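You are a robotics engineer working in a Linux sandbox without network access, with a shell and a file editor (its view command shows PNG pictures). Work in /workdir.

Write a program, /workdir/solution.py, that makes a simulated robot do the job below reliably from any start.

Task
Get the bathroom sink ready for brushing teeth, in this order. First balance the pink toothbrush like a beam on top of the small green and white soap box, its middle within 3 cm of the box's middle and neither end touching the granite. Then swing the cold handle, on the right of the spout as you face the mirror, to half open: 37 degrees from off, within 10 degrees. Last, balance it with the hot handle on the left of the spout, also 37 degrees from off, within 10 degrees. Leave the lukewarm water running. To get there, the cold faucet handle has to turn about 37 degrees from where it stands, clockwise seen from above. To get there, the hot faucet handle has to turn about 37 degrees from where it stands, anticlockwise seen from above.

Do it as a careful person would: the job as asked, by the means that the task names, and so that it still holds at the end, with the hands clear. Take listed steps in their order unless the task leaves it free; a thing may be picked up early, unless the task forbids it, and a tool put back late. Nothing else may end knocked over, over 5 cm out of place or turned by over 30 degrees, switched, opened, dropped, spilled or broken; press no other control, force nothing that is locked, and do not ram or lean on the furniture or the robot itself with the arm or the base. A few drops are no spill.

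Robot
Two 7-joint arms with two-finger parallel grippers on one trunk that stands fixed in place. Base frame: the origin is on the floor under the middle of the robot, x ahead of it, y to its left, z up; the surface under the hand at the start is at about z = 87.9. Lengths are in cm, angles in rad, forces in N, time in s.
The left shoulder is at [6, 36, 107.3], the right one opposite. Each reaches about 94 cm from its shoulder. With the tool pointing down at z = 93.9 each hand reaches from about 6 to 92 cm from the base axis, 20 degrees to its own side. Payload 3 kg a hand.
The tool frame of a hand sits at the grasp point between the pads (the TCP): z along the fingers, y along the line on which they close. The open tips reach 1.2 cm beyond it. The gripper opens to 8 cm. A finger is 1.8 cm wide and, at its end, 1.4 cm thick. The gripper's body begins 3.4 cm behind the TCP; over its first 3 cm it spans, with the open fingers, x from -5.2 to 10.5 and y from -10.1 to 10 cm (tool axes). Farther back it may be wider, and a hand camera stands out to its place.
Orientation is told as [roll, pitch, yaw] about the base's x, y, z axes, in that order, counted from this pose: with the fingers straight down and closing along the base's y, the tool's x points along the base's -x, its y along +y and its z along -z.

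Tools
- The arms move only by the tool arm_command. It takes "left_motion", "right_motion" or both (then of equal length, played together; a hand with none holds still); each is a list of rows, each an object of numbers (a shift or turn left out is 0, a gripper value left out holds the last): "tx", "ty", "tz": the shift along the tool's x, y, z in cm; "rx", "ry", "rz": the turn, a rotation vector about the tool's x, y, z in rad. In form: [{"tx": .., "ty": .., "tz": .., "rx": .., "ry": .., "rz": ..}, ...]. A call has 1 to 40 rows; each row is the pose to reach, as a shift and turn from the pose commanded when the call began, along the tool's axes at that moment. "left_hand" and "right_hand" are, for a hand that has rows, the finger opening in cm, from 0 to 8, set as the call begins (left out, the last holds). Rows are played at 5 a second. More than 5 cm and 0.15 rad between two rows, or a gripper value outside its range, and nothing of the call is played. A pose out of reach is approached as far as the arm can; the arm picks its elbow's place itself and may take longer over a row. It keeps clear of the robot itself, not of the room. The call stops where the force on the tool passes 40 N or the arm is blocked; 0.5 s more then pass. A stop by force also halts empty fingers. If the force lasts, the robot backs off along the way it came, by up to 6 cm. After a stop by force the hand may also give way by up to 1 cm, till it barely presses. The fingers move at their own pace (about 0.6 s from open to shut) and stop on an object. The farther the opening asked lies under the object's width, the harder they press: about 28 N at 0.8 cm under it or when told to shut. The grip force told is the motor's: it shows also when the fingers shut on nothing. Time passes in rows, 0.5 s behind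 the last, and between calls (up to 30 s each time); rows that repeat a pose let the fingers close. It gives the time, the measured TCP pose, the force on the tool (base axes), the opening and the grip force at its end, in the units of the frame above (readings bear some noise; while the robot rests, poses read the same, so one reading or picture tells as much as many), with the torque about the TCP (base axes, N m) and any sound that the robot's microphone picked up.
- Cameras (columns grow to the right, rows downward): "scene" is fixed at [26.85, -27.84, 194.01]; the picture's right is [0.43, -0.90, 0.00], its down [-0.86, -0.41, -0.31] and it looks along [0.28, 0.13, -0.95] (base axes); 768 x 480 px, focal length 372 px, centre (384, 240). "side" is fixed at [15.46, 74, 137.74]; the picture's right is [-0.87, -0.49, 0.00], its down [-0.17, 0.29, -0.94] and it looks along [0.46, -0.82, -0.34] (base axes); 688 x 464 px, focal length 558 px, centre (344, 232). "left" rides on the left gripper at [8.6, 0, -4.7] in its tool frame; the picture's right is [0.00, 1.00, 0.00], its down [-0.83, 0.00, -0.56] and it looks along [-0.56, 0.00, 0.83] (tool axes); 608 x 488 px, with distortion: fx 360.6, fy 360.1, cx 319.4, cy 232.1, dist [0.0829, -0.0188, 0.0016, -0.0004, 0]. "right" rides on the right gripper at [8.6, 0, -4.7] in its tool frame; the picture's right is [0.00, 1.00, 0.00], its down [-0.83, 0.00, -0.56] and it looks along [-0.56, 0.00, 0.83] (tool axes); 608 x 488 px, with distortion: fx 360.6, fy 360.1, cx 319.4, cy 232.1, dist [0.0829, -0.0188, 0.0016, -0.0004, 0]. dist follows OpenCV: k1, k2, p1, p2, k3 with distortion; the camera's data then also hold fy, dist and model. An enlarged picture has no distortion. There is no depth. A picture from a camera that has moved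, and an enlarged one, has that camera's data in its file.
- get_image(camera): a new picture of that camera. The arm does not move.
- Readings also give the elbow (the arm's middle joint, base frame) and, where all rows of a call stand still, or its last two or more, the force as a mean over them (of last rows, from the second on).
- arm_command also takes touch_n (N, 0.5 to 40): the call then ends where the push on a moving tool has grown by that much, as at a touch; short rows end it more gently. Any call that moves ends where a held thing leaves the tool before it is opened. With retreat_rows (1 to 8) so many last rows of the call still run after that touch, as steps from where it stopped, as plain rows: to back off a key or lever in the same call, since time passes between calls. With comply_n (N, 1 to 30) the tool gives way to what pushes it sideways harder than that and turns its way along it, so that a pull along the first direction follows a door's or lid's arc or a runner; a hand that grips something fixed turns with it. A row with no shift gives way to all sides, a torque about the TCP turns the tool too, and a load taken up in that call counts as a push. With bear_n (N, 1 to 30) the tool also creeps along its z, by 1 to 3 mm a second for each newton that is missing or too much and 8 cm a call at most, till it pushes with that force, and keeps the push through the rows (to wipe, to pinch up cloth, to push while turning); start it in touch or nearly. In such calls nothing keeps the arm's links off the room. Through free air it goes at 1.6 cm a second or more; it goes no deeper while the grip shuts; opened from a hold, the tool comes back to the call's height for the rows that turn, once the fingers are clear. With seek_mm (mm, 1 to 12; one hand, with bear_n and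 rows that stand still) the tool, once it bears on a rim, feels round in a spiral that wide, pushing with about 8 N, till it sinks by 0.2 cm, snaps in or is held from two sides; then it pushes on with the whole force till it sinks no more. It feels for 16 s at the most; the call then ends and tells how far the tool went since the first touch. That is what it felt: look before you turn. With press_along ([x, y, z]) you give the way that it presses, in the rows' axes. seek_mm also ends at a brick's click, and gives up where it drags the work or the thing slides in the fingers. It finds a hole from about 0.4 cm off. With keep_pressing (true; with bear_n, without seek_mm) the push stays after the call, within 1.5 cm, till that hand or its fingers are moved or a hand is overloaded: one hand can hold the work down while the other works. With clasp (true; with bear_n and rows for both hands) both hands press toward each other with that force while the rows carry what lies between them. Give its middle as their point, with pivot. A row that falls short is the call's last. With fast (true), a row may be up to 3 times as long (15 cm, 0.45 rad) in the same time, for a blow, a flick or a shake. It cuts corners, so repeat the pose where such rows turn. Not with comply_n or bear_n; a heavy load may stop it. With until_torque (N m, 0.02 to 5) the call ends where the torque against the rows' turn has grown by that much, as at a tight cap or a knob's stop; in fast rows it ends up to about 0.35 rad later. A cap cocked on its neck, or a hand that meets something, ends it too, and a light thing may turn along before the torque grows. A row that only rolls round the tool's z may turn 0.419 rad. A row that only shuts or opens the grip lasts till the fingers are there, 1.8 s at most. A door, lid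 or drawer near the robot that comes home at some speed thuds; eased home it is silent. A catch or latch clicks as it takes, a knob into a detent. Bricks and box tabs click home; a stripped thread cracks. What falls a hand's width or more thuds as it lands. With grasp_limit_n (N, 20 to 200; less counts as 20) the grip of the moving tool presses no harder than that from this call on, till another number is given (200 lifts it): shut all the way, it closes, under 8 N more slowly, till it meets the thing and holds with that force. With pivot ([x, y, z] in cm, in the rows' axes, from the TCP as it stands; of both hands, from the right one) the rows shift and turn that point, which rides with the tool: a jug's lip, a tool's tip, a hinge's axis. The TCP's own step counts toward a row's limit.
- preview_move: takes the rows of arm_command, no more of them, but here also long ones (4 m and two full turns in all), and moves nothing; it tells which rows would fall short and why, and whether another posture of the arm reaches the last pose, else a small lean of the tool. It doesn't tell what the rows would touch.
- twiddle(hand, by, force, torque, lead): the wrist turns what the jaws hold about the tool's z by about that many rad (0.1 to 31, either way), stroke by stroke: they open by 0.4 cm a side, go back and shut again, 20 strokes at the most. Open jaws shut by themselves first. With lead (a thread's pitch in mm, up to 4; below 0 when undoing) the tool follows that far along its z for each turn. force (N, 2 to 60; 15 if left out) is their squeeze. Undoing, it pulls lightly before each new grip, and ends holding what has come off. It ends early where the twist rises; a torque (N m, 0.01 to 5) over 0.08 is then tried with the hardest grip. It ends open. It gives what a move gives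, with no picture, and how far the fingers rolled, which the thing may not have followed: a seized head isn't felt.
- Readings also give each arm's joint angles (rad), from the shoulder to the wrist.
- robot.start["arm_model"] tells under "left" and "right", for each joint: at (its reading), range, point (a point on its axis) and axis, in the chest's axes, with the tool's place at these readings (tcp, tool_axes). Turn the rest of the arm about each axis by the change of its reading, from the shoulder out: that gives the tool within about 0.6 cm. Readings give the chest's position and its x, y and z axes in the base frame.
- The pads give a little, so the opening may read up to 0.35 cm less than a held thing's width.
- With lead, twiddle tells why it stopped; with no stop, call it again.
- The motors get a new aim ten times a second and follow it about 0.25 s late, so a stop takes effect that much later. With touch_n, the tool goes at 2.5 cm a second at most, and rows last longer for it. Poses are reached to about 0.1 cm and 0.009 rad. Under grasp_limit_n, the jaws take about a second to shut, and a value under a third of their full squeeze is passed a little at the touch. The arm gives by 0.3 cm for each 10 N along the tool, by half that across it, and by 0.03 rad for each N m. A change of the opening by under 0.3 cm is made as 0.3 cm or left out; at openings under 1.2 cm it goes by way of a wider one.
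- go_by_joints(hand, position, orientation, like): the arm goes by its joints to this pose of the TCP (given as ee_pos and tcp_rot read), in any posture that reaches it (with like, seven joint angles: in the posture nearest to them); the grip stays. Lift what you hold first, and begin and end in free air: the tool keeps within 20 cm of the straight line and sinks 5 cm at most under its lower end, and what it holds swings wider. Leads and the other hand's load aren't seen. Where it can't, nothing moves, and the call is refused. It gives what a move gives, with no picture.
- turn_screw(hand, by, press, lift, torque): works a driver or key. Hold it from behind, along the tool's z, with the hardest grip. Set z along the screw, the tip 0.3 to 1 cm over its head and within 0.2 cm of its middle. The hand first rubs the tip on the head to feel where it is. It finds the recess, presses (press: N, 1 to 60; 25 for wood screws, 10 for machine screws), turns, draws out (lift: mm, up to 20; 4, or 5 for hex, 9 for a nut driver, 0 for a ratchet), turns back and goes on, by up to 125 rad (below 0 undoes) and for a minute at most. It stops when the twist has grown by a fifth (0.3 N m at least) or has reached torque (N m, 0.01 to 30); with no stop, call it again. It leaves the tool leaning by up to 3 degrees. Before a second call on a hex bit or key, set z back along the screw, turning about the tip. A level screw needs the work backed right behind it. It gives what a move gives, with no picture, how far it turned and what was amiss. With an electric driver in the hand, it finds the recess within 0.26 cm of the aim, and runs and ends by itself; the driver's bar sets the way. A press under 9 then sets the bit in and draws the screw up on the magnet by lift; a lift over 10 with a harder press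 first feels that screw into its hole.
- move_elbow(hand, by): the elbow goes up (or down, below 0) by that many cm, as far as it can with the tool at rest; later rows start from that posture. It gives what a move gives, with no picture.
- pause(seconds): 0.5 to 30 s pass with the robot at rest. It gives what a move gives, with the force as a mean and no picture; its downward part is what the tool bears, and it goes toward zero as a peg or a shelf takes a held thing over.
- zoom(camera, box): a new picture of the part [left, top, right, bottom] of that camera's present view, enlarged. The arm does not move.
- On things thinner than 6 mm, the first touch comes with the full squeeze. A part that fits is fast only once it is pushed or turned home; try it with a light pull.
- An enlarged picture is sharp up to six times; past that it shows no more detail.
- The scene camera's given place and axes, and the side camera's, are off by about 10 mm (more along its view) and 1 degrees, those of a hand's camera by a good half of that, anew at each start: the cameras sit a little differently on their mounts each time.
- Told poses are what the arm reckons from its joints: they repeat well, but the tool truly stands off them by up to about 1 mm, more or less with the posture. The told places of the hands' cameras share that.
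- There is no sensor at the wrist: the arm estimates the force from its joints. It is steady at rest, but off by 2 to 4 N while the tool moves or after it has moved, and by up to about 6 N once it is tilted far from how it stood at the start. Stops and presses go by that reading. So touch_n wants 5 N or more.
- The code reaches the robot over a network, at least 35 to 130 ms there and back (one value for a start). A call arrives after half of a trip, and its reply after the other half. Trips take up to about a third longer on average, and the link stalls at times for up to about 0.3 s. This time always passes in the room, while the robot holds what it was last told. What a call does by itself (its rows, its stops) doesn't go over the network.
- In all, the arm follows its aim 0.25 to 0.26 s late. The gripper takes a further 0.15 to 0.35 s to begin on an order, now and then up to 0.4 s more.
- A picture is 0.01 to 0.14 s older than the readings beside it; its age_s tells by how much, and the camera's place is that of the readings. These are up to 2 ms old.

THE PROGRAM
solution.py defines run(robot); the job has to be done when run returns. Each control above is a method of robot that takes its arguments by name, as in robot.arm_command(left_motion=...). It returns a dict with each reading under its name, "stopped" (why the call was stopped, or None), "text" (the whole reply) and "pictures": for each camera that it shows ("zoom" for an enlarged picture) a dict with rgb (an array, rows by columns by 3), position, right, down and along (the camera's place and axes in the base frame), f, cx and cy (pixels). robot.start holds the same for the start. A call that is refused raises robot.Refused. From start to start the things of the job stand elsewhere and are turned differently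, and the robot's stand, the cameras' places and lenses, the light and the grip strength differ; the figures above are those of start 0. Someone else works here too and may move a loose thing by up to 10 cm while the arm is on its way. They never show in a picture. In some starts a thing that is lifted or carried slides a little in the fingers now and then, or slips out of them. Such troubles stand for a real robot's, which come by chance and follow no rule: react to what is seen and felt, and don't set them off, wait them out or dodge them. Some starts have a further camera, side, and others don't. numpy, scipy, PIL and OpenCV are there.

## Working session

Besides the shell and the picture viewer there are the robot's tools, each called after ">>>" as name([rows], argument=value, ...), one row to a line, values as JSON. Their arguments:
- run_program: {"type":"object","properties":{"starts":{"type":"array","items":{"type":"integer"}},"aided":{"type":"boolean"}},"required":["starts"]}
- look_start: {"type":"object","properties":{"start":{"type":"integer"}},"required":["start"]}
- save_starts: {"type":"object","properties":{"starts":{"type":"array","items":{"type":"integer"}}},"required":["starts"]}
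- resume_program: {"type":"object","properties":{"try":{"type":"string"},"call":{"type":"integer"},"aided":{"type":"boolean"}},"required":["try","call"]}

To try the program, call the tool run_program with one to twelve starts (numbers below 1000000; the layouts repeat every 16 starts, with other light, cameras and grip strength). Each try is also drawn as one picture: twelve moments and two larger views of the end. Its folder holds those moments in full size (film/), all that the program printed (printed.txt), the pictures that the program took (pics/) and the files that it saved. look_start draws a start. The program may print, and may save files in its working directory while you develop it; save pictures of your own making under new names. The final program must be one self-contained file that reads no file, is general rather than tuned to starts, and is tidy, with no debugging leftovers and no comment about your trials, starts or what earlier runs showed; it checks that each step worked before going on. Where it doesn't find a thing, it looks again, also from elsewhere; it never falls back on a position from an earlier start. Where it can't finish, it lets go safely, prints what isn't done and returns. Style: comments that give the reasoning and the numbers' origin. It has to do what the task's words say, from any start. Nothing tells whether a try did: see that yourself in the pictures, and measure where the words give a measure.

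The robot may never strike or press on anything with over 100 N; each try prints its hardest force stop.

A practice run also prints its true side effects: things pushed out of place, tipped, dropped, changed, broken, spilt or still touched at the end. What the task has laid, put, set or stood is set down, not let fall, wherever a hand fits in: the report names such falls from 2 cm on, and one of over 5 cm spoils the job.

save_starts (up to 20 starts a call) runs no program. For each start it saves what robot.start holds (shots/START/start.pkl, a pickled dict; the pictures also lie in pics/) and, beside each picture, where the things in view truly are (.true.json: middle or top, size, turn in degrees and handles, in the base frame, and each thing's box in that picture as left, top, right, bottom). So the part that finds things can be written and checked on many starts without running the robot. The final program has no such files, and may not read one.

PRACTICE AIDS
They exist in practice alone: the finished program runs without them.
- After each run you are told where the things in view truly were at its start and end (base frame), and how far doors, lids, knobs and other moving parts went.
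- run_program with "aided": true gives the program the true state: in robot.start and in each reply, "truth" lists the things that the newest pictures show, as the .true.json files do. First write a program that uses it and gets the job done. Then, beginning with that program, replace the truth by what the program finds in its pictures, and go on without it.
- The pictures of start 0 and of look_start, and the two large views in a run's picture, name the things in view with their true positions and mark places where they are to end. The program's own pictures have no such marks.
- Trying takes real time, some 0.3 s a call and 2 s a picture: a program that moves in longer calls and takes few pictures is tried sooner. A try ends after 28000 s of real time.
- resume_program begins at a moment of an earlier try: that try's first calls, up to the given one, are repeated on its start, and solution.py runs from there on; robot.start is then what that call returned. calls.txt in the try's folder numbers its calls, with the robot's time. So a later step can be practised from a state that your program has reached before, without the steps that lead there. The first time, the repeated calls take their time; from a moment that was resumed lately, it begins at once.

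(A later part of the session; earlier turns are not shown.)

```bash
cd /workdir; ls; ls runs; wc -l src/*.py; cat src/00_head.py src/05_const.py src/10_geom.py src/20_view.py src/30_room.py
```

```text
build.sh
dev
geo.py
lay.py
mont.py
pics
runs
shots
solution.py
src
start0
v
002_start0
003_start0
004_start0
005_start0
006_start1
007_start0
007_start10
007_start11
007_start12
007_start13
007_start14
007_start2
007_start5
007_start6
007_start8
008_start0
008_start13
008_start14
008_start15
008_start3
008_start4
008_start7
008_start9
009_start0
009_start8
   15 src/00_head.py
    9 src/05_const.py
   37 src/10_geom.py
  136 src/20_view.py
   49 src/30_room.py
  128 src/40_find.py
   56 src/45_obst.py
   72 src/50_tap.py
   89 src/60_arm.py
  136 src/70_plan.py
  144 src/80_brush.py
  103 src/85_lever.py
   26 src/90_run.py
 1000 total
"""Balance the toothbrush on the soap box, then set both tap levers half open.

The right hand does the toothbrush, the left hand the levers. Every position
comes from the hand cameras. Lengths are in cm, angles in degrees unless a
name says otherwise, and positions are in the robot's base frame.
"""
import itertools
from collections import namedtuple

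import cv2
import numpy as np
from scipy import ndimage
from scipy.optimize import least_squares, minimize
from scipy.spatial.transform import Rotation

# Sizes of the things, measured in calibrated hand-camera pictures.
BOX_LENGTH, BOX_WIDTH, BOX_HEIGHT = 9.0, 6.0, 3.2
BRUSH_HALF = 9.1            # from the brush's middle to either end
HANDLE_LENGTH, HANDLE_WIDTH, HANDLE_THICK = 11.0, 1.25, 0.9
HANDLE_AT = BRUSH_HALF - HANDLE_LENGTH / 2      # the handle's centre, from the middle
WEIGHT_AT = 2.5             # the centre of mass lies this far towards the butt
SPLASH_HEIGHT = 10.4        # granite backsplash
MIRROR_BACK = 1.6           # the mirror's face behind the backsplash's

UP = np.array([0.0, 0.0, 1.0])
FINGERS_DOWN = np.diag([-1.0, 1.0, -1.0])   # tool axes at roll = pitch = yaw = 0


class Unfinished(Exception):
    """A step could not be done; the message says why."""


def unit(vector):
    return np.asarray(vector, float) / np.linalg.norm(vector)


def turn(roll=0.0, pitch=0.0, yaw=0.0):
    return Rotation.from_euler('xyz', [roll, pitch, yaw], degrees=True).as_matrix()


def attitude(roll=0.0, pitch=0.0, yaw=0.0):
    """Tool axes. A negative pitch points the fingers away from the robot."""
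    return turn(roll, pitch, yaw) @ FINGERS_DOWN


def hand_boxes(gap):
    """The hand as boxes (x, y and z ranges, tool frame), the six finger boxes first.

    The sizes are the data sheet's, split up after pictures of the hand.
    """
    fingers = [((-1.0, 1.0), sorted((side * gap / 2, side * (gap / 2 + thick))), span)
               for side in (-1, 1)
               for thick, span in ((1.45, (-0.8, 1.2)), (1.9, (-1.8, -0.8)), (2.7, (-3.4, -1.8)))]
    return fingers + [((-2.3, 2.3), (-10.2, 10.2), (-5.5, -3.4)),       # palm, near edge
                      ((-3.1, 3.1), (-10.2, 10.2), (-11.0, -5.5)),      # palm
                      ((-5.3, -2.8), (-1.6, 1.6), (-9.2, -4.5)),        # bump on the palm
                      ((3.0, 11.2), (-1.8, 1.8), (-9.5, -4.5)),         # camera and stalk
                      ((-4.4, 4.4), (-10.0, 10.0), (-16.0, -11.0)),     # flange
                      ((-4.6, 4.6), (-4.6, 4.6), (-28.0, -16.0))]       # wrist


class View:
    """A hand-camera picture with the camera's pose."""

    def __init__(self, picture, tcp, axes, gap):
        self.rgb = picture['rgb']
        self.gray = cv2.cvtColor(self.rgb, cv2.COLOR_RGB2GRAY)
        self.lens = np.array([[picture['f'], 0, picture['cx']],
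                              [0, picture.get('fy', picture['f']), picture['cy']], [0, 0, 1.0]])
        self.distortion = np.array(picture.get('dist', np.zeros(5)), float)
        left, _, right = np.linalg.svd(np.array([picture[k] for k in ('right', 'down', 'along')]).T)
        self.told = np.array(picture['position'], float), left @ right
        self.fingers = [tcp + np.array(list(itertools.product(*box))) @ axes.T
                        for box in hand_boxes(gap)[:6]]
        self.correct(np.zeros(6))

    def correct(self, mount):
        """Apply the mount's error: a shift and a rotation vector in the camera's axes."""
        place, axes = self.told
        self.place = place + axes @ mount[:3]
        self.axes = axes @ Rotation.from_rotvec(mount[3:]).as_matrix()

    def bearings(self, pixels):
        """Directions of these pixels in the camera's own axes."""
        flat = cv2.undistortPoints(np.float64(pixels).reshape(-1, 1, 2), self.lens, self.distortion)
        return np.c_[flat.reshape(-1, 2), np.ones(len(flat))]

    def rays(self, pixels):
        return self.bearings(pixels) @ self.axes.T

    def on_level(self, pixels, z):
        """Where the pixels' rays meet the level plane at height z."""
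        rays = self.rays(pixels)
        return self.place + rays * ((z - self.place[2]) / rays[:, 2:])

    def project(self, points):
        local = (points - self.place) @ self.axes
        depth = np.maximum(local[..., 2], 1e-3)
        x, y = local[..., 0] / depth, local[..., 1] / depth
        r2 = np.minimum(x * x + y * y, 2.5)     # the lens polynomial folds back far outside
        k1, k2, p1, p2, k3 = self.distortion
        gain = 1 + r2 * (k1 + r2 * (k2 + r2 * k3))
        u = x * gain + 2 * p1 * x * y + p2 * (r2 + 2 * x * x)
        v = y * gain + 2 * p2 * x * y + p1 * (r2 + 2 * y * y)
        return np.stack([u, v], -1) * np.diag(self.lens)[:2] + self.lens[:2, 2]

    def sample(self, image, points):
        """Values of an image of this view at a 2-D array of points; 0 outside it."""
        pixels = np.clip(self.project(points), -1e3, 1e4).astype(np.float32)
        return cv2.remap(image, pixels, None, cv2.INTER_LINEAR)

    def unhidden(self):
        """1 where the picture shows the room, 0 where the fingers are in the way."""
        mask = np.ones(self.gray.shape, np.float32)
        for corners in self.fingers:
            cv2.fillConvexPoly(mask, cv2.convexHull(self.project(corners).astype(np.int32)), 0)
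        return cv2.erode(mask, np.ones((15, 15)))


def matched_bearings(views):
    """For each pair of views, the bearings of the granite specks that both show."""
    sift = cv2.SIFT_create(nfeatures=2000, contrastThreshold=0.02)
    features = [sift.detectAndCompute(v.gray, v.unhidden().astype(np.uint8)) for v in views]
    pairs = []
    for (a, (keys_a, desc_a)), (b, (keys_b, desc_b)) in itertools.combinations(zip(views, features), 2):
        if min(len(keys_a), len(keys_b)) < 20:
            continue
        good = [m for m, n in cv2.BFMatcher().knnMatch(desc_a, desc_b, 2)
                if m.distance < 0.7 * n.distance]
        if len(good) >= 20:
            pairs.append((a, b, a.bearings([keys_a[m.queryIdx].pt for m in good]),
                          b.bearings([keys_b[m.trainIdx].pt for m in good])))
    return pairs


def calibrate(views):
    """Find the camera's mount error; returns it and the matched specks as 3-D points.

    The arm's poses repeat well, so the right mount is the one that makes the
    rays of matched specks meet. It takes views turned about two axes.
    """
    pairs = matched_bearings(views)
    if len(pairs) < 3:
        raise Unfinished('the hand camera sees too little of the counter')
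    told_error = np.array([0.6] * 3 + [0.01] * 3)       # data sheet: 6 mm, 0.6 degrees

    def misses(mount):
        for view in views:
            view.correct(mount)
        out = []
        for a, b, bearing_a, bearing_b in pairs:
            ray_b = bearing_b @ b.axes.T
            normal_a = np.cross(b.place - a.place, bearing_a @ a.axes.T)
            normal_b = np.cross(b.place - a.place, ray_b)
            out.append(a.lens[0, 0] * (normal_a * ray_b).sum(1)
                       / np.sqrt((normal_a ** 2 + normal_b ** 2).sum(1)))
        return np.concatenate(out)

    mount = np.zeros(6)
    for scale in (8, 4, 2, 1, 0.5, 0.5):                # pixels; false matches fade out
        weight = 1 / (1 + (misses(mount) / scale) ** 2) / scale
        mount = least_squares(lambda m: np.r_[weight * misses(m), m / told_error],
                              mount, x_scale=told_error).x
    misses(mount)

    points = []
    for a, b, bearing_a, bearing_b in pairs:
        ray_a, ray_b, base = bearing_a @ a.axes.T, bearing_b @ b.axes.T, b.place - a.place
        normal = np.cross(ray_a, ray_b)
        size = np.maximum((normal ** 2).sum(1), 1e-9)
        on_a = a.place + ray_a * ((np.cross(base, ray_b) * normal).sum(1) / size)[:, None]
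        on_b = b.place + ray_b * ((np.cross(base, ray_a) * normal).sum(1) / size)[:, None]
        points.append(on_a[(np.linalg.norm(on_a - on_b, axis=1) < 0.1) & (size > 0.01)])
    return mount, np.concatenate(points)


def stereo_points(a, b):
    """Dense 3-D points from two views taken side by side."""
    if (b.place - a.place) @ a.axes[:, 0] < 0:
        a, b = b, a
    base, focal, shifts = np.linalg.norm(b.place - a.place), 270.0, 144
    right = (b.place - a.place) / base
    down = unit(np.cross(a.axes[:, 2], right))
    # The matcher leaves its leftmost columns empty, so the frame is widened by them.
    cols, rows = np.meshgrid(np.arange(-240.0 - shifts, 220), np.arange(-180.0, 190))
    rays = (cols[..., None] * right + rows[..., None] * down) / focal + np.cross(right, down)
    images = [v.sample(v.rgb, v.place + rays) for v in (a, b)]
    seen = [v.sample(v.unhidden(), v.place + rays) > 0.99 for v in (a, b)]
    matcher = cv2.StereoSGBM_create(0, shifts, 5, P1=400, P2=3200, disp12MaxDiff=1,
                                    uniquenessRatio=12, speckleWindowSize=120, speckleRange=1)
    shift = matcher.compute(*images) / 16
    row, col = np.nonzero((shift > 8) & seen[0])
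    keep = seen[1][row, np.maximum(col - shift[row, col].astype(int), 0)]
    row, col = row[keep], col[keep]
    return a.place + rays[row, col] * (focal * base / shift[row, col])[:, None]


class Room:
    """The counter's height and the backsplash's face, from triangulated specks."""

    def __init__(self, points):
        heights = points[:, 2]
        counts, edges = np.histogram(heights, np.arange(50, 120, 0.4))
        self.counter = np.median(heights[abs(heights - edges[counts.argmax()] - 0.2) < 0.5])
        raised = points[abs(heights - self.counter - SPLASH_HEIGHT / 2) < 4, :2]

        def on_one_line(yaw):
            depth = raised @ turn(yaw=yaw)[:2, 0]
            near = abs(depth[:, None] - depth) < 0.25
            return raised[near[near.sum(1).argmax()]]

        face = max(map(on_one_line, np.arange(-30, 30.1, 0.5)), key=len) if len(raised) else []
        if len(face) < 15:
            raise Unfinished('the backsplash was not found')
        slope, offset = np.polyfit(face[:, 1], face[:, 0], 1)
        self.yaw = -np.degrees(np.arctan(slope))
        self.axes = turn(yaw=self.yaw)              # towards the wall, to the left, up
        self.origin = np.array([offset, 0, self.counter])

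    def before_wall(self, points):
        """How far the points lie in front of the backsplash."""
        return (self.origin - points) @ self.axes[:, 0]

    def tints(self, view):
        """Pink and green maps of a view, and the mask of where they are valid.

        Colour ratios ignore shade, and the grey granite that fills the picture
        gives the white balance. Rays that pass over the backsplash are masked,
        because the mirror shows a second brush and box.
        """
        valid = view.unhidden()
        rows, cols = np.indices(valid.shape)
        rays = view.rays(np.c_[cols.ravel(), rows.ravel()]).reshape(*valid.shape, 3)
        drop = view.place[2] - self.counter - (SPLASH_HEIGHT - 2)
        valid *= (rays @ self.axes[:, 0]) * max(drop, 0.1) < -rays[..., 2] * self.before_wall(view.place)
        logs = np.log(cv2.GaussianBlur(view.rgb.astype(np.float32), (0, 0), 0.8) + 12)
        ratios = logs[..., ::2] - logs[..., 1:2]
        granite = (valid > 0) & (view.gray > 0.8 * np.median(view.gray))
        red, blue = np.moveaxis(ratios - np.median(ratios[granite], 0), -1, 0)
        # Against green, the handle reads red +0.23, blue +0.08 and the box's band
        # -0.33, -0.26. Orange and red cloth has less blue than pink, lilac more.
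        pink = red - 3 * np.maximum(0.2 * red - blue, 0) - 2 * np.maximum(blue - 0.7 * red, 0)
        green = np.minimum(-red / 0.25, -blue / 0.18)
        return np.clip(pink / 0.2, 0, 1) * valid, np.clip(green, 0, 1) * valid, valid
```

```bash
cd /workdir; cat src/40_find.py src/45_obst.py src/50_tap.py
```

```text
Brush = namedtuple('Brush', 'middle axis')      # on the handle's centre line; axis: head to butt
Box = namedtuple('Box', 'top yaw')              # middle of the top face; yaw of the long side


def handle_ends(view, room, z):
    """Both ends of the pink handle, as seen on the level z, or None."""
    pink, _, valid = room.tints(view)
    inner = cv2.erode(valid, np.ones((5, 5)), borderValue=0) > 0
    labels, _ = ndimage.label(pink > 0.5)
    found = []
    for number, region in enumerate(ndimage.find_objects(labels), 1):
        blob = labels[region] == number
        if blob.sum() < 150 or not inner[region][blob].all():       # a speck, or cut off
            continue
        rows, cols = np.nonzero(blob)
        spots = view.on_level(np.c_[cols + region[1].start, rows + region[0].start], z)
        area = ((spots - view.place) @ view.axes[:, 2]) ** 3        # counter area per pixel
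        centre = np.average(spots, 0, area)
        spread, axes = np.linalg.eigh(np.cov(spots[:, :2].T, aweights=area))
        width, length = np.sqrt(12 * np.abs(spread))                # those of an even bar
        if 0.85 < length / HANDLE_LENGTH < 1.3 and 0.6 < width / HANDLE_WIDTH < 2:
            half = np.r_[axes[:, 1], 0] * length / 2
            found.append((abs(length - HANDLE_LENGTH), centre - half, centre + half))
    return np.array(min(found, key=lambda f: f[0])[1:]) if found else None


def fit_handle(sightings, guess, trust):
    """The brush whose handle best covers the (view, ends) sightings, and the misfit.

    `trust` holds the height and slope to those of the guess, which one view cannot tell.
    """
    def brush(values):
        return Brush(values[:3], turn(pitch=-values[4], yaw=values[3])[:, 0])

    def misses(values):
        middle, axis = brush(values)
        tips = middle + np.outer(HANDLE_AT + np.array([-0.5, 0.5]) * HANDLE_LENGTH, axis)
        corners = tips + np.array([-0.5, 0.5])[:, None, None] * HANDLE_THICK * UP
        out = []
        for view, ends in sightings:
            rays, along = corners - view.place, unit(ends[1] - ends[0])
            off = view.place + rays * (ends[0, 2] - view.place[2]) / rays[..., 2:] - ends.mean(0)
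            lengthwise = (off @ along).max() + (off @ along).min()      # vaguer, so it weighs less
            out += [*(off.mean(0) @ np.cross(UP, along)), 0.15 * lengthwise]
        return np.r_[out, trust * (values[2] - start[2]), trust * (values[4] - start[4]) / 10]

    start = np.r_[guess.middle, heading(guess.axis), np.degrees(np.arcsin(guess.axis[2]))]
    fit = least_squares(misses, start, loss='soft_l1', f_scale=0.1)
    return brush(fit.x), np.median(abs(fit.fun[:-2]))


def heading(direction):
    return np.degrees(np.arctan2(direction[1], direction[0]))


def find_brush(views, room):
    """The brush in space, from views that see its whole handle from places well apart."""
    z = room.counter + HANDLE_THICK / 2
    sightings = [(view, ends) for view in views if (ends := handle_ends(view, room, z)) is not None]
    if not sightings:
        return None
    ends = min((e for _, e in sightings),
               key=lambda e: sum(np.linalg.norm(e.mean(0) - o.mean(0)) for _, o in sightings))
    axis = unit(ends[1] - ends[0])
    if np.ptp([view.place @ np.cross(UP, axis) for view, _ in sightings]) < 5:
        return None
    (middle, axis), misfit = fit_handle(sightings, Brush(ends.mean(0) - HANDLE_AT * axis, axis), 0.01)
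    if misfit > 0.2 or not -0.5 < middle[2] - room.counter < 7:
        return None

    def bristles(brush):
        """Pinkness of the last 2.5 cm, where the head would be."""
        along, across = np.meshgrid(np.linspace(0.2, 2.5, 8) - BRUSH_HALF, np.linspace(-0.8, 0.8, 7))
        head = (brush.middle + along[..., None] * brush.axis + 0.6 * UP
                + across[..., None] * np.cross(UP, brush.axis))
        return sum(view.sample(room.tints(view)[0], head).mean() for view, _ in sightings)

    brush = max(Brush(middle, axis), Brush(middle + 2 * HANDLE_AT * axis, -axis), key=bristles)
    for support in (0, BOX_HEIGHT):     # lying flat, its support tells the height more exactly
        flat = z + support
        if abs(brush.middle[2] - flat) < 0.6 and abs(axis[2]) < 0.06:
            level = Brush(np.r_[brush.middle[:2], flat], unit(brush.axis * [1, 1, 0]))
            return fit_handle(sightings, level, 100)[0]
    return brush


def find_box(views, room, near, radius):
    """The soap box within `radius` of a point, by the print on its top, or None.

    The views are laid over each other at the height of the top face, where only
    that face falls together, and matched with its pattern at every turn.
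    """
    cell = 0.2
    steps = np.arange(-radius - 7, radius + 7, cell)
    grid = np.stack(np.broadcast_arrays(near[0] + steps[:, None], near[1] + steps,
                                        room.counter + BOX_HEIGHT), -1)
    total, count = 0, 0
    for view in views:
        pink, green, valid = room.tints(view)
        free = valid * (cv2.dilate(pink, np.ones((5, 5))) < 0.5)    # the brush may lie across it
        total, count = total + view.sample(green * free, grid), count + view.sample(free, grid)
    seen = np.float32(count > 0.5)
    green = np.float32(total / np.maximum(count, 0.5)) * seen

    def patch(yaw, along, across):
        x, y = np.meshgrid(*[np.arange(-35, 36) * cell] * 2, indexing='ij')
        u, v = np.moveaxis(np.stack([x, y], -1) @ turn(yaw=yaw)[:2, :2], -1, 0)
        inside = np.minimum(np.minimum(u - along[0], along[1] - u), np.minimum(v - across[0], across[1] - v))
        return np.float32(np.clip(inside / cell + 0.5, 0, 1))

    def mean_green(mask, unseen):
        """Mean over the mask at every place; what is not seen counts as `unseen`."""
        return cv2.filter2D(green + unseen * (1 - seen), -1, mask / mask.sum())

    best = 0.7, None            # the box scores about 1, other green things under 0.6
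    for yaw in range(0, 360, 6):
        band = patch(yaw, (-4.5, -2.1), (-3, 3))
        lettering = patch(yaw, (-1.5, 4.0), (0.1, 1.5))
        white = patch(yaw, (-2.1, 4.5), (-3, 3)) - lettering
        around = patch(yaw, (-5.5, 5.5), (-4, 4)) - patch(yaw, (-4.5, 4.5), (-3, 3))
        score = (mean_green(band, 0.4) + 0.7 * np.minimum(mean_green(lettering, 0.1), 0.4)
                 - 1.5 * mean_green(white, 0.05) - 0.5 * mean_green(around, 0.05))
        score[room.before_wall(grid) < BOX_WIDTH / 2 - 0.5] = 0
        if score.max() > best[0]:
            best = score.max(), Box(grid.reshape(-1, 3)[score.argmax()], yaw)
    return best[1]


def beyond_box(points, box):
    """How far points lie outside the box along its length, width and above its top."""
    local = (points - box.top) @ turn(yaw=box.yaw)
    return np.concatenate([abs(local[..., :2]) - [BOX_LENGTH / 2, BOX_WIDTH / 2], local[..., 2:]], -1)


class Obstacles:
    """Distances to whatever else stands on the counter, from stereo pairs, in 1 cm cells."""

    def __init__(self, pairs, room, brush, box):
        self.room = room
        clouds = [stereo_points(*pair) for pair in pairs]
        points = np.concatenate(clouds)
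        points = points[(points[:, 2] > room.counter + 1.5) & (room.before_wall(points) > 1.5)]
        for (view, _), cloud in zip(pairs, clouds):
            points = points[~self.seen_through(points, view, cloud)]
        along = np.clip((points - brush.middle) @ brush.axis, -BRUSH_HALF, BRUSH_HALF)
        off_brush = np.linalg.norm(points - brush.middle - along[:, None] * brush.axis, axis=1)
        points = points[(off_brush > 2) & (beyond_box(points, box).max(1) > 2)]

        self.corner, size = np.array([0, -120, room.counter]), np.array([110, 160, 36])
        counts, _ = np.histogramdd(points - self.corner, size, [(0, n) for n in size])
        # Glare makes a few false points here and there; things make patches of 20 cells and more.
        labels, _ = ndimage.label(counts >= 5, np.ones((3, 3, 3)))
        filled = (labels > 0) & (np.bincount(labels.ravel()) >= 20)[labels]
        tops = (filled * np.arange(1, size[2] + 1)).max(2)
        # A tall thing counts all the way up, as its top may be too near for the cameras.
        # Low things, like the cloth, come out too high and do no harm when grazed.
        tall, low = tops > 8, np.arange(size[2]) < np.minimum(tops - 1, 4)[..., None]
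        tall[0, 0] = low[0, 0, 0] = True        # so that a bare counter has distances, too
        self.distance = np.minimum(ndimage.distance_transform_edt(~tall)[..., None] - 0.5,
                                   ndimage.distance_transform_edt(~low) + 0.7)

    @staticmethod
    def seen_through(points, view, cloud):
        """Which points are false matches, since this view saw something behind them."""
        def cells(spots):
            return tuple(np.clip(view.project(spots) // 4 + 1, 0, 199).astype(int).T)

        nearest = np.full((200, 200), np.inf)
        np.minimum.at(nearest, cells(cloud), np.linalg.norm(cloud - view.place, axis=1))
        behind = nearest[cells(points)] - np.linalg.norm(points - view.place, axis=1)
        return np.isfinite(behind) & (behind > 3)

    def clearance(self, points, box=None):
        """Least distance of each set of points (last but one axis) from things, wall and box."""
        cells = np.moveaxis(points - self.corner - 0.5, -1, 0)
        things = ndimage.map_coordinates(self.distance, cells, order=1, mode='nearest')
        front, above = self.room.before_wall(points), points[..., 2] - self.room.counter - SPLASH_HEIGHT
        splash = np.where(above > 0, np.hypot(np.maximum(front, 0), above), front)
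        least = np.minimum(things, np.minimum(splash, front + MIRROR_BACK))
        if box is not None:
            least = np.minimum(least, beyond_box(points, box).max(-1))
        return least.min(-1)


# The tap, measured in stereo pictures. Its frame has the origin on the counter midway
# between the levers' pivots, x towards the wall and y to the left. Tubes are rows of
# centre line and radius; the lever is the hot one, from its pivot and turned off.
COLD, HOT = -1, 1           # the side of the spout, and the sense of opening seen from above
PIVOT_ASIDE, TAP_BEFORE_WALL = 5.2, 5.15
LEVER = np.array([(-0.05, 1.2, 8.85, 0.6), (-0.1, 2.0, 9.3, 0.6), (-0.25, 3.5, 9.65, 0.55),
                  (-0.35, 4.8, 9.7, 0.55), (-0.45, 6.0, 9.7, 0.55), (-0.55, 6.9, 9.7, 0.55)])
SPOUT = np.array([(-3.0, 0, 9.0, 1.8), (-7.0, 0, 8.7, 1.4), (-9.5, 0, 8.4, 1.3), (-11.5, 0, 7.3, 1.3)])


class Grain:
    """A view's edge directions. A polished tube shades only across its length,
    while the granite's specks point every way; this holds in any light."""

    def __init__(self, view):
        self.view = view
        gray = cv2.GaussianBlur(np.log(view.gray.astype(np.float32) + 20), (0, 0), 0.8)
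        dx, dy = cv2.Sobel(gray, -1, 1, 0), cv2.Sobel(gray, -1, 0, 1)
        xx, yy, xy = (cv2.GaussianBlur(p, (0, 0), 1.0) for p in (dx * dx, dy * dy, dx * dy))
        strength = (xx + yy + 0.005) / np.maximum(view.unhidden(), 1e-6)
        self.doubled = np.dstack([(xx - yy) / strength, 2 * xy / strength])     # cos, sin of 2 angles

    def fit(self, line, radii):
        """How well the picture shows this tube: near 1 for a clean one, 0 for granite."""
        place = np.linspace(0, len(line) - 1, 24)
        *line, radii = (np.interp(place, np.arange(len(radii)), c) for c in (*line.T, radii))
        line = np.stack(line, -1)
        aside = np.cross(np.gradient(line, axis=0), line - self.view.place)
        aside /= np.linalg.norm(aside, axis=1, keepdims=True)
        along = np.gradient(self.view.project(line), axis=0)
        angle = 2 * np.arctan2(along[:, 0], -along[:, 1])
        # Seven strips cover the tube up to its outline; two more beside it count against it.
        strips = np.array([-1.05, -0.7, -0.35, 0, 0.35, 0.7, 1.05, -1.7, 1.7])
        weights = np.array([1 / 7] * 7 + [-0.15] * 2)
        seen = self.view.sample(self.doubled, line + strips[:, None, None] * (radii[:, None] * aside))
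        return weights @ (seen[..., 0] * np.cos(angle) + seen[..., 1] * np.sin(angle)).mean(1)


class Tap:
    """Where the tap stands, and where its parts are from that."""

    def __init__(self, origin, axes):
        self.origin, self.axes = origin, axes

    def on_lever(self, side, angle, points):
        """Base-frame places of points given as for the hot lever when off."""
        turned = (points * np.array([1, side, 1])) @ turn(yaw=side * angle).T
        return self.origin + (turned + [0, side * PIVOT_ASIDE, 0]) @ self.axes.T

    def lever_fit(self, grains, side, angle):
        return np.mean([g.fit(self.on_lever(side, angle, LEVER[:, :3]), LEVER[:, 3]) for g in grains])

    def fit(self, grains):
        """How well the views show the spout and both levers turned off."""
        spout = np.mean([g.fit(self.origin + SPOUT[:, :3] @ self.axes.T, SPOUT[:, 3]) for g in grains])
        return (spout + self.lever_fit(grains, COLD, 0) + self.lever_fit(grains, HOT, 0)) / 3

    def lever_angle(self, grains, side):
        """The lever's angle from off, or None if no angle fits. It stops at 0 and 75."""
        angles = np.arange(-8, 84, 0.5)
        fits = ndimage.gaussian_filter1d([self.lever_fit(grains, side, a) for a in angles], 2)
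        return angles[fits.argmax()] if fits.max() > 0.38 else None


def find_tap(views, room, places):
    """Slide the model along the backsplash through these places; None if it fits nowhere."""
    grains = [Grain(view) for view in views]
    taps = [Tap(room.origin + room.axes @ [-TAP_BEFORE_WALL, y, 0], room.axes) for y in places]
    fits = ndimage.gaussian_filter1d([tap.fit(grains) for tap in taps], 1)
    return taps[fits.argmax()] if fits.max() > 0.38 else None     # the tap 0.5 and up, clutter 0.3
```

```bash
cd /workdir; cat src/60_arm.py src/70_plan.py
```

```text
class Arm:
    """One arm with its camera. Poses are (TCP, tool axes) in the base frame."""

    def __init__(self, robot, side):
        self.robot, self.side = robot, side
        self.mount = np.zeros(6)
        self.read(robot.start)
        self.start = self.tcp
        model = robot.start['arm_model'][side]
        self.shoulder = np.add(robot.start['chest position'], model['point'][0])
        wrist = np.subtract(model['point'][5], model['tcp'])
        self.wrist_back = -wrist @ np.array(model['tool_axes'])[:, 2]
        self.wrist_aside = np.sqrt(wrist @ wrist - self.wrist_back ** 2)

    def read(self, reply):
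        self.tcp = np.array(reply[self.side + '_ee_pos'])
        self.axes = attitude(*np.degrees(reply[self.side + '_tcp_rot']))
        self.gap = reply[self.side + '_finger_gap']

    def rows(self, poses):
        rows = [np.r_[(tcp - self.tcp) @ self.axes, Rotation.from_matrix(self.axes.T @ axes).as_rotvec()]
                for tcp, axes in poses]
        names = 'tx', 'ty', 'tz', 'rx', 'ry', 'rz'
        return {self.side + '_motion': [dict(zip(names, map(float, row))) for row in rows]}

    def play(self, poses, gap=None, **options):
        """Go through the poses; True if the hand got to the last one unhindered."""
        if gap is not None:
            options[self.side + '_hand'] = gap
        for first in range(0, len(poses), 40):
            reply = self.robot.arm_command(**self.rows(poses[first:first + 40]), **options)
            self.read(reply)
            if reply['stopped']:
                return False
        return np.linalg.norm(self.tcp - poses[-1][0]) < 0.8

    def go(self, tcp, axes=None, step=3.5, **options):
        """Go in a straight line, `step` cm and at most 0.12 rad a row."""
        axes = self.axes if axes is None else axes
        angle = Rotation.from_matrix(self.axes.T @ axes).magnitude()
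        count = int(max(np.linalg.norm(tcp - self.tcp) / step, angle / 0.12)) + 1
        poses = between((self.tcp, self.axes), (tcp, axes), count)
        return self.play(poses + poses[-1:], **options)     # the last row lets it settle

    def set_gap(self, gap):
        return self.play([(self.tcp, self.axes)] * 7, gap)  # the jaws take up to 1.4 s

    def rise_to(self, z):
        """Straight up, which is always free, and gently while still near the things."""
        if z - self.tcp[2] > 8:
            self.go(self.tcp + 4 * UP, step=1.2)
        if z - self.tcp[2] > 0.5:
            self.go(np.r_[self.tcp[:2], z])

    def can_reach(self, poses):
        return 'short' not in self.robot.preview_move(**self.rows(poses))['text']

    def cramped(self, tcp, axes):
        """Whether the wrist would be nearer the shoulder than the folded elbow (20.5 cm) allows."""
        offset = tcp - self.wrist_back * axes[:, 2] - self.shoulder
        along = offset @ axes[:, 2]
        return np.hypot(np.sqrt(offset @ offset - along ** 2) - self.wrist_aside, along) < 23

    def look(self):
        picture = self.robot.get_image(camera=self.side)['pictures'][self.side]
        view = View(picture, self.tcp, self.axes, self.gap)
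        view.correct(self.mount)
        return view

    def look_from(self, tcp, axes):
        if not self.go(tcp, axes, gap=8) and np.linalg.norm(self.tcp - tcp) > 6:
            raise Unfinished(f'the {self.side} hand was held up on its way to a viewpoint')
        return self.look()

    def calibrate(self, views):
        """Calibrate the camera on these views, and return the room as they show it."""
        self.mount, points = calibrate(views)
        for view in views:
            view.correct(self.mount)
        return Room(points)


def between(start, end, count):
    """`count` evenly spaced poses from just after `start` up to `end`."""
    twist = Rotation.from_matrix(start[1].T @ end[1]).as_rotvec()
    return [(start[0] + (end[0] - start[0]) * share, start[1] @ Rotation.from_rotvec(twist * share).as_matrix())
            for share in np.arange(1, count + 1) / count]


CARRY_LIFT = BOX_HEIGHT + 1.3       # just clears the box, so a slipping brush cannot fall far
# The brush's middle lies 2.35 cm above the box's, which leaves this of the task's 3 cm sideways.
OFF_CENTRE = 1.85
OPEN_GAP = 2.8                      # 8 mm free on either side of the handle


def box_skin(boxes):
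    """Points on the boxes' faces, at most 2.5 cm apart."""
    points = []
    for box in boxes:
        grid = np.array(list(itertools.product(
            *[np.linspace(low, high, int((high - low) / 2.5) + 2) for low, high in box])))
        points.append(grid[((grid == np.min(box, 1)) | (grid == np.max(box, 1))).any(1)])
    return np.concatenate(points)


def brush_axes(brush):
    left = unit(np.cross(UP, brush.axis))
    return np.c_[brush.axis, left, np.cross(brush.axis, left)]


def lifted(brush, z):
    """The brush held level with its centre line at height z."""
    return Brush(np.r_[brush.middle[:2], z], unit(brush.axis * [1, 1, 0]))


def risk(margin):
    """The cost of a margin: it falls by e for each 0.5 cm, about the error to expect."""
    return np.exp(-np.asarray(margin) / 0.5)


class Grip:
    """A way to hold the handle: `along` cm from the brush's middle towards the butt,
    the hand pitched by `pitch`, with its camera over the head (yaw 0) or the butt (180)."""

    def __init__(self, along, pitch, yaw):
        self.axes = attitude(pitch=pitch, yaw=yaw)
        lowest_corner = 1.2 * np.cos(np.radians(pitch)) + 0.9 * abs(np.sin(np.radians(pitch)))
        # The fingertips stay 2 mm above what the handle lies on.
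        self.tcp = np.array([along, 0, lowest_corner + 0.2 - HANDLE_THICK / 2])
        # From here the whole handle is in the picture, between the open fingers.
        self.viewpoint = np.r_[HANDLE_AT - 4 * np.cos(np.radians(yaw)), 0, 6.5]
        self.hand = self.tcp + box_skin(hand_boxes(OPEN_GAP)) @ self.axes.T
        self.brush = box_skin([((-BRUSH_HALF, BRUSH_HALF), (-0.65, 0.65), (-0.45, 1.05))])
        self.skin = np.r_[self.hand, self.brush]

    def pose(self, brush, tcp=None):
        axes = brush_axes(brush)
        return brush.middle + axes @ (self.tcp if tcp is None else tcp), axes @ self.axes


class Planner:
    """Chooses the grip and the brush's place so that hand and brush keep clear of everything."""

    def __init__(self, arm, room, obstacles):
        self.arm, self.room, self.obstacles = arm, room, obstacles
        self.carry_z = room.counter + HANDLE_THICK / 2 + CARRY_LIFT

    def workable(self, grip, brush):
        """The elbow has room to fold, and the wrist turns by less than its 100 degrees."""
        tcp, axes = grip.pose(brush)
        return abs(heading(axes[:, 1]) - 90) < 90 and not self.arm.cramped(tcp, axes)

    def pick_risk(self, grip, brush, box):
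        if not self.workable(grip, brush):
            return np.inf
        hands = np.array([grip.hand, grip.hand + grip.viewpoint - grip.tcp])
        beside = None if brush.middle[2] > box.top[2] else box
        return risk(self.obstacles.clearance(brush.middle + hands @ brush_axes(brush).T, beside)).sum()

    def carry_risk(self, grip, start, goal):
        ends = [(np.r_[b.middle[:2], self.carry_z], brush_axes(lifted(b, 0))) for b in (start, goal)]
        skins = np.array([middle + grip.skin @ axes.T for middle, axes in between(*ends, 8)[:-1]])
        return risk(self.obstacles.clearance(skins).min())

    def goal_on_box(self, grip, start, box):
        """The best place for the brush on the box, with its risk.

        Close to the backsplash the brush has to lie at a slant, and beside the
        cup the hand has to turn away; elsewhere it keeps its direction.
        """
        steps = np.arange(-4, 5) * 0.38
        shifts = np.array([(x, y, 0) for x in steps for y in steps if np.hypot(x, y) < OFF_CENTRE - 0.25])
        middles = box.top + shifts + HANDLE_THICK / 2 * UP
        options = []
        for yaw in heading(start.axis) + np.arange(-180, 180, 6):
            axes = turn(yaw=yaw)
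            if not self.workable(grip, Brush(box.top, axes[:, 0])):
                continue
            weights = middles + WEIGHT_AT * axes[:, 0]
            cost = (risk(self.obstacles.clearance(middles[:, None] + grip.skin @ axes.T))
                    + risk(-beyond_box(weights, box)[:, :2].max(1))             # it must not tip
                    # The middle by length and the one by weight both stay near the box's.
                    + risk(3 - np.linalg.norm(shifts, axis=1))
                    + risk(3 - np.linalg.norm((weights - box.top)[:, :2], axis=1)) / 2
                    + 0.1 * abs(yaw - heading(start.axis)) / 90)
            options.append((cost.min(), Brush(middles[cost.argmin()], axes[:, 0])))
        options = sorted(options, key=lambda option: option[0])[:12]
        return min(((cost + self.carry_risk(grip, start, goal), goal) for cost, goal in options),
                   key=lambda option: option[0], default=(np.inf, None))

    def plan(self, brush, box):
        """The grip, the goal, and whether the goal is on the box.

        Close to the robot the elbow forces a grip that leans towards the wall. If that
        will not do at the box, the brush is first laid down halfway, to be taken anew.
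        """
        # Pitched further back than -12 degrees, the camera would meet the bristles.
        grips = [Grip(*g) for g in itertools.product((2.0, 0.6, -0.8), (-12, 0, 10, 22), (0, 180))]
        picks = {grip: self.pick_risk(grip, brush, box) for grip in grips}
        grips = [grip for grip in grips if picks[grip] < 1.5]
        plans = []
        for grip in grips:
            cost, goal = self.goal_on_box(grip, brush, box)
            plans.append((picks[grip] + cost, grip, goal, True))

        best_grip = Grip(-0.8, -12, 0)
        if grips and not self.workable(best_grip, brush):
            grip = min(grips, key=picks.get)
            for share in np.arange(0.1, 0.8, 0.05):
                spot = brush.middle + share * (box.top - brush.middle)
                halfway = Brush(np.r_[spot[:2], self.carry_z - CARRY_LIFT], self.room.axes[:, 0])
                if self.workable(best_grip, halfway._replace(middle=halfway.middle - halfway.axis)):
                    lying = self.obstacles.clearance(halfway.middle + grip.skin @ self.room.axes.T, box)
                    cost = (picks[grip] + self.carry_risk(grip, brush, halfway) + risk(lying)
                            + self.goal_on_box(best_grip, halfway, box)[0])
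                    plans.append((cost + 0.15, grip, halfway, False))       # handling it twice

        for cost, grip, goal, on_box in sorted(plans, key=lambda plan: plan[0]):
            if cost < 2 and self.arm.can_reach([grip.pose(brush, grip.viewpoint), grip.pose(brush),
                                                grip.pose(lifted(goal, self.carry_z)), grip.pose(goal)]):
                self.cost = cost
                return grip, goal, on_box
        return None
```

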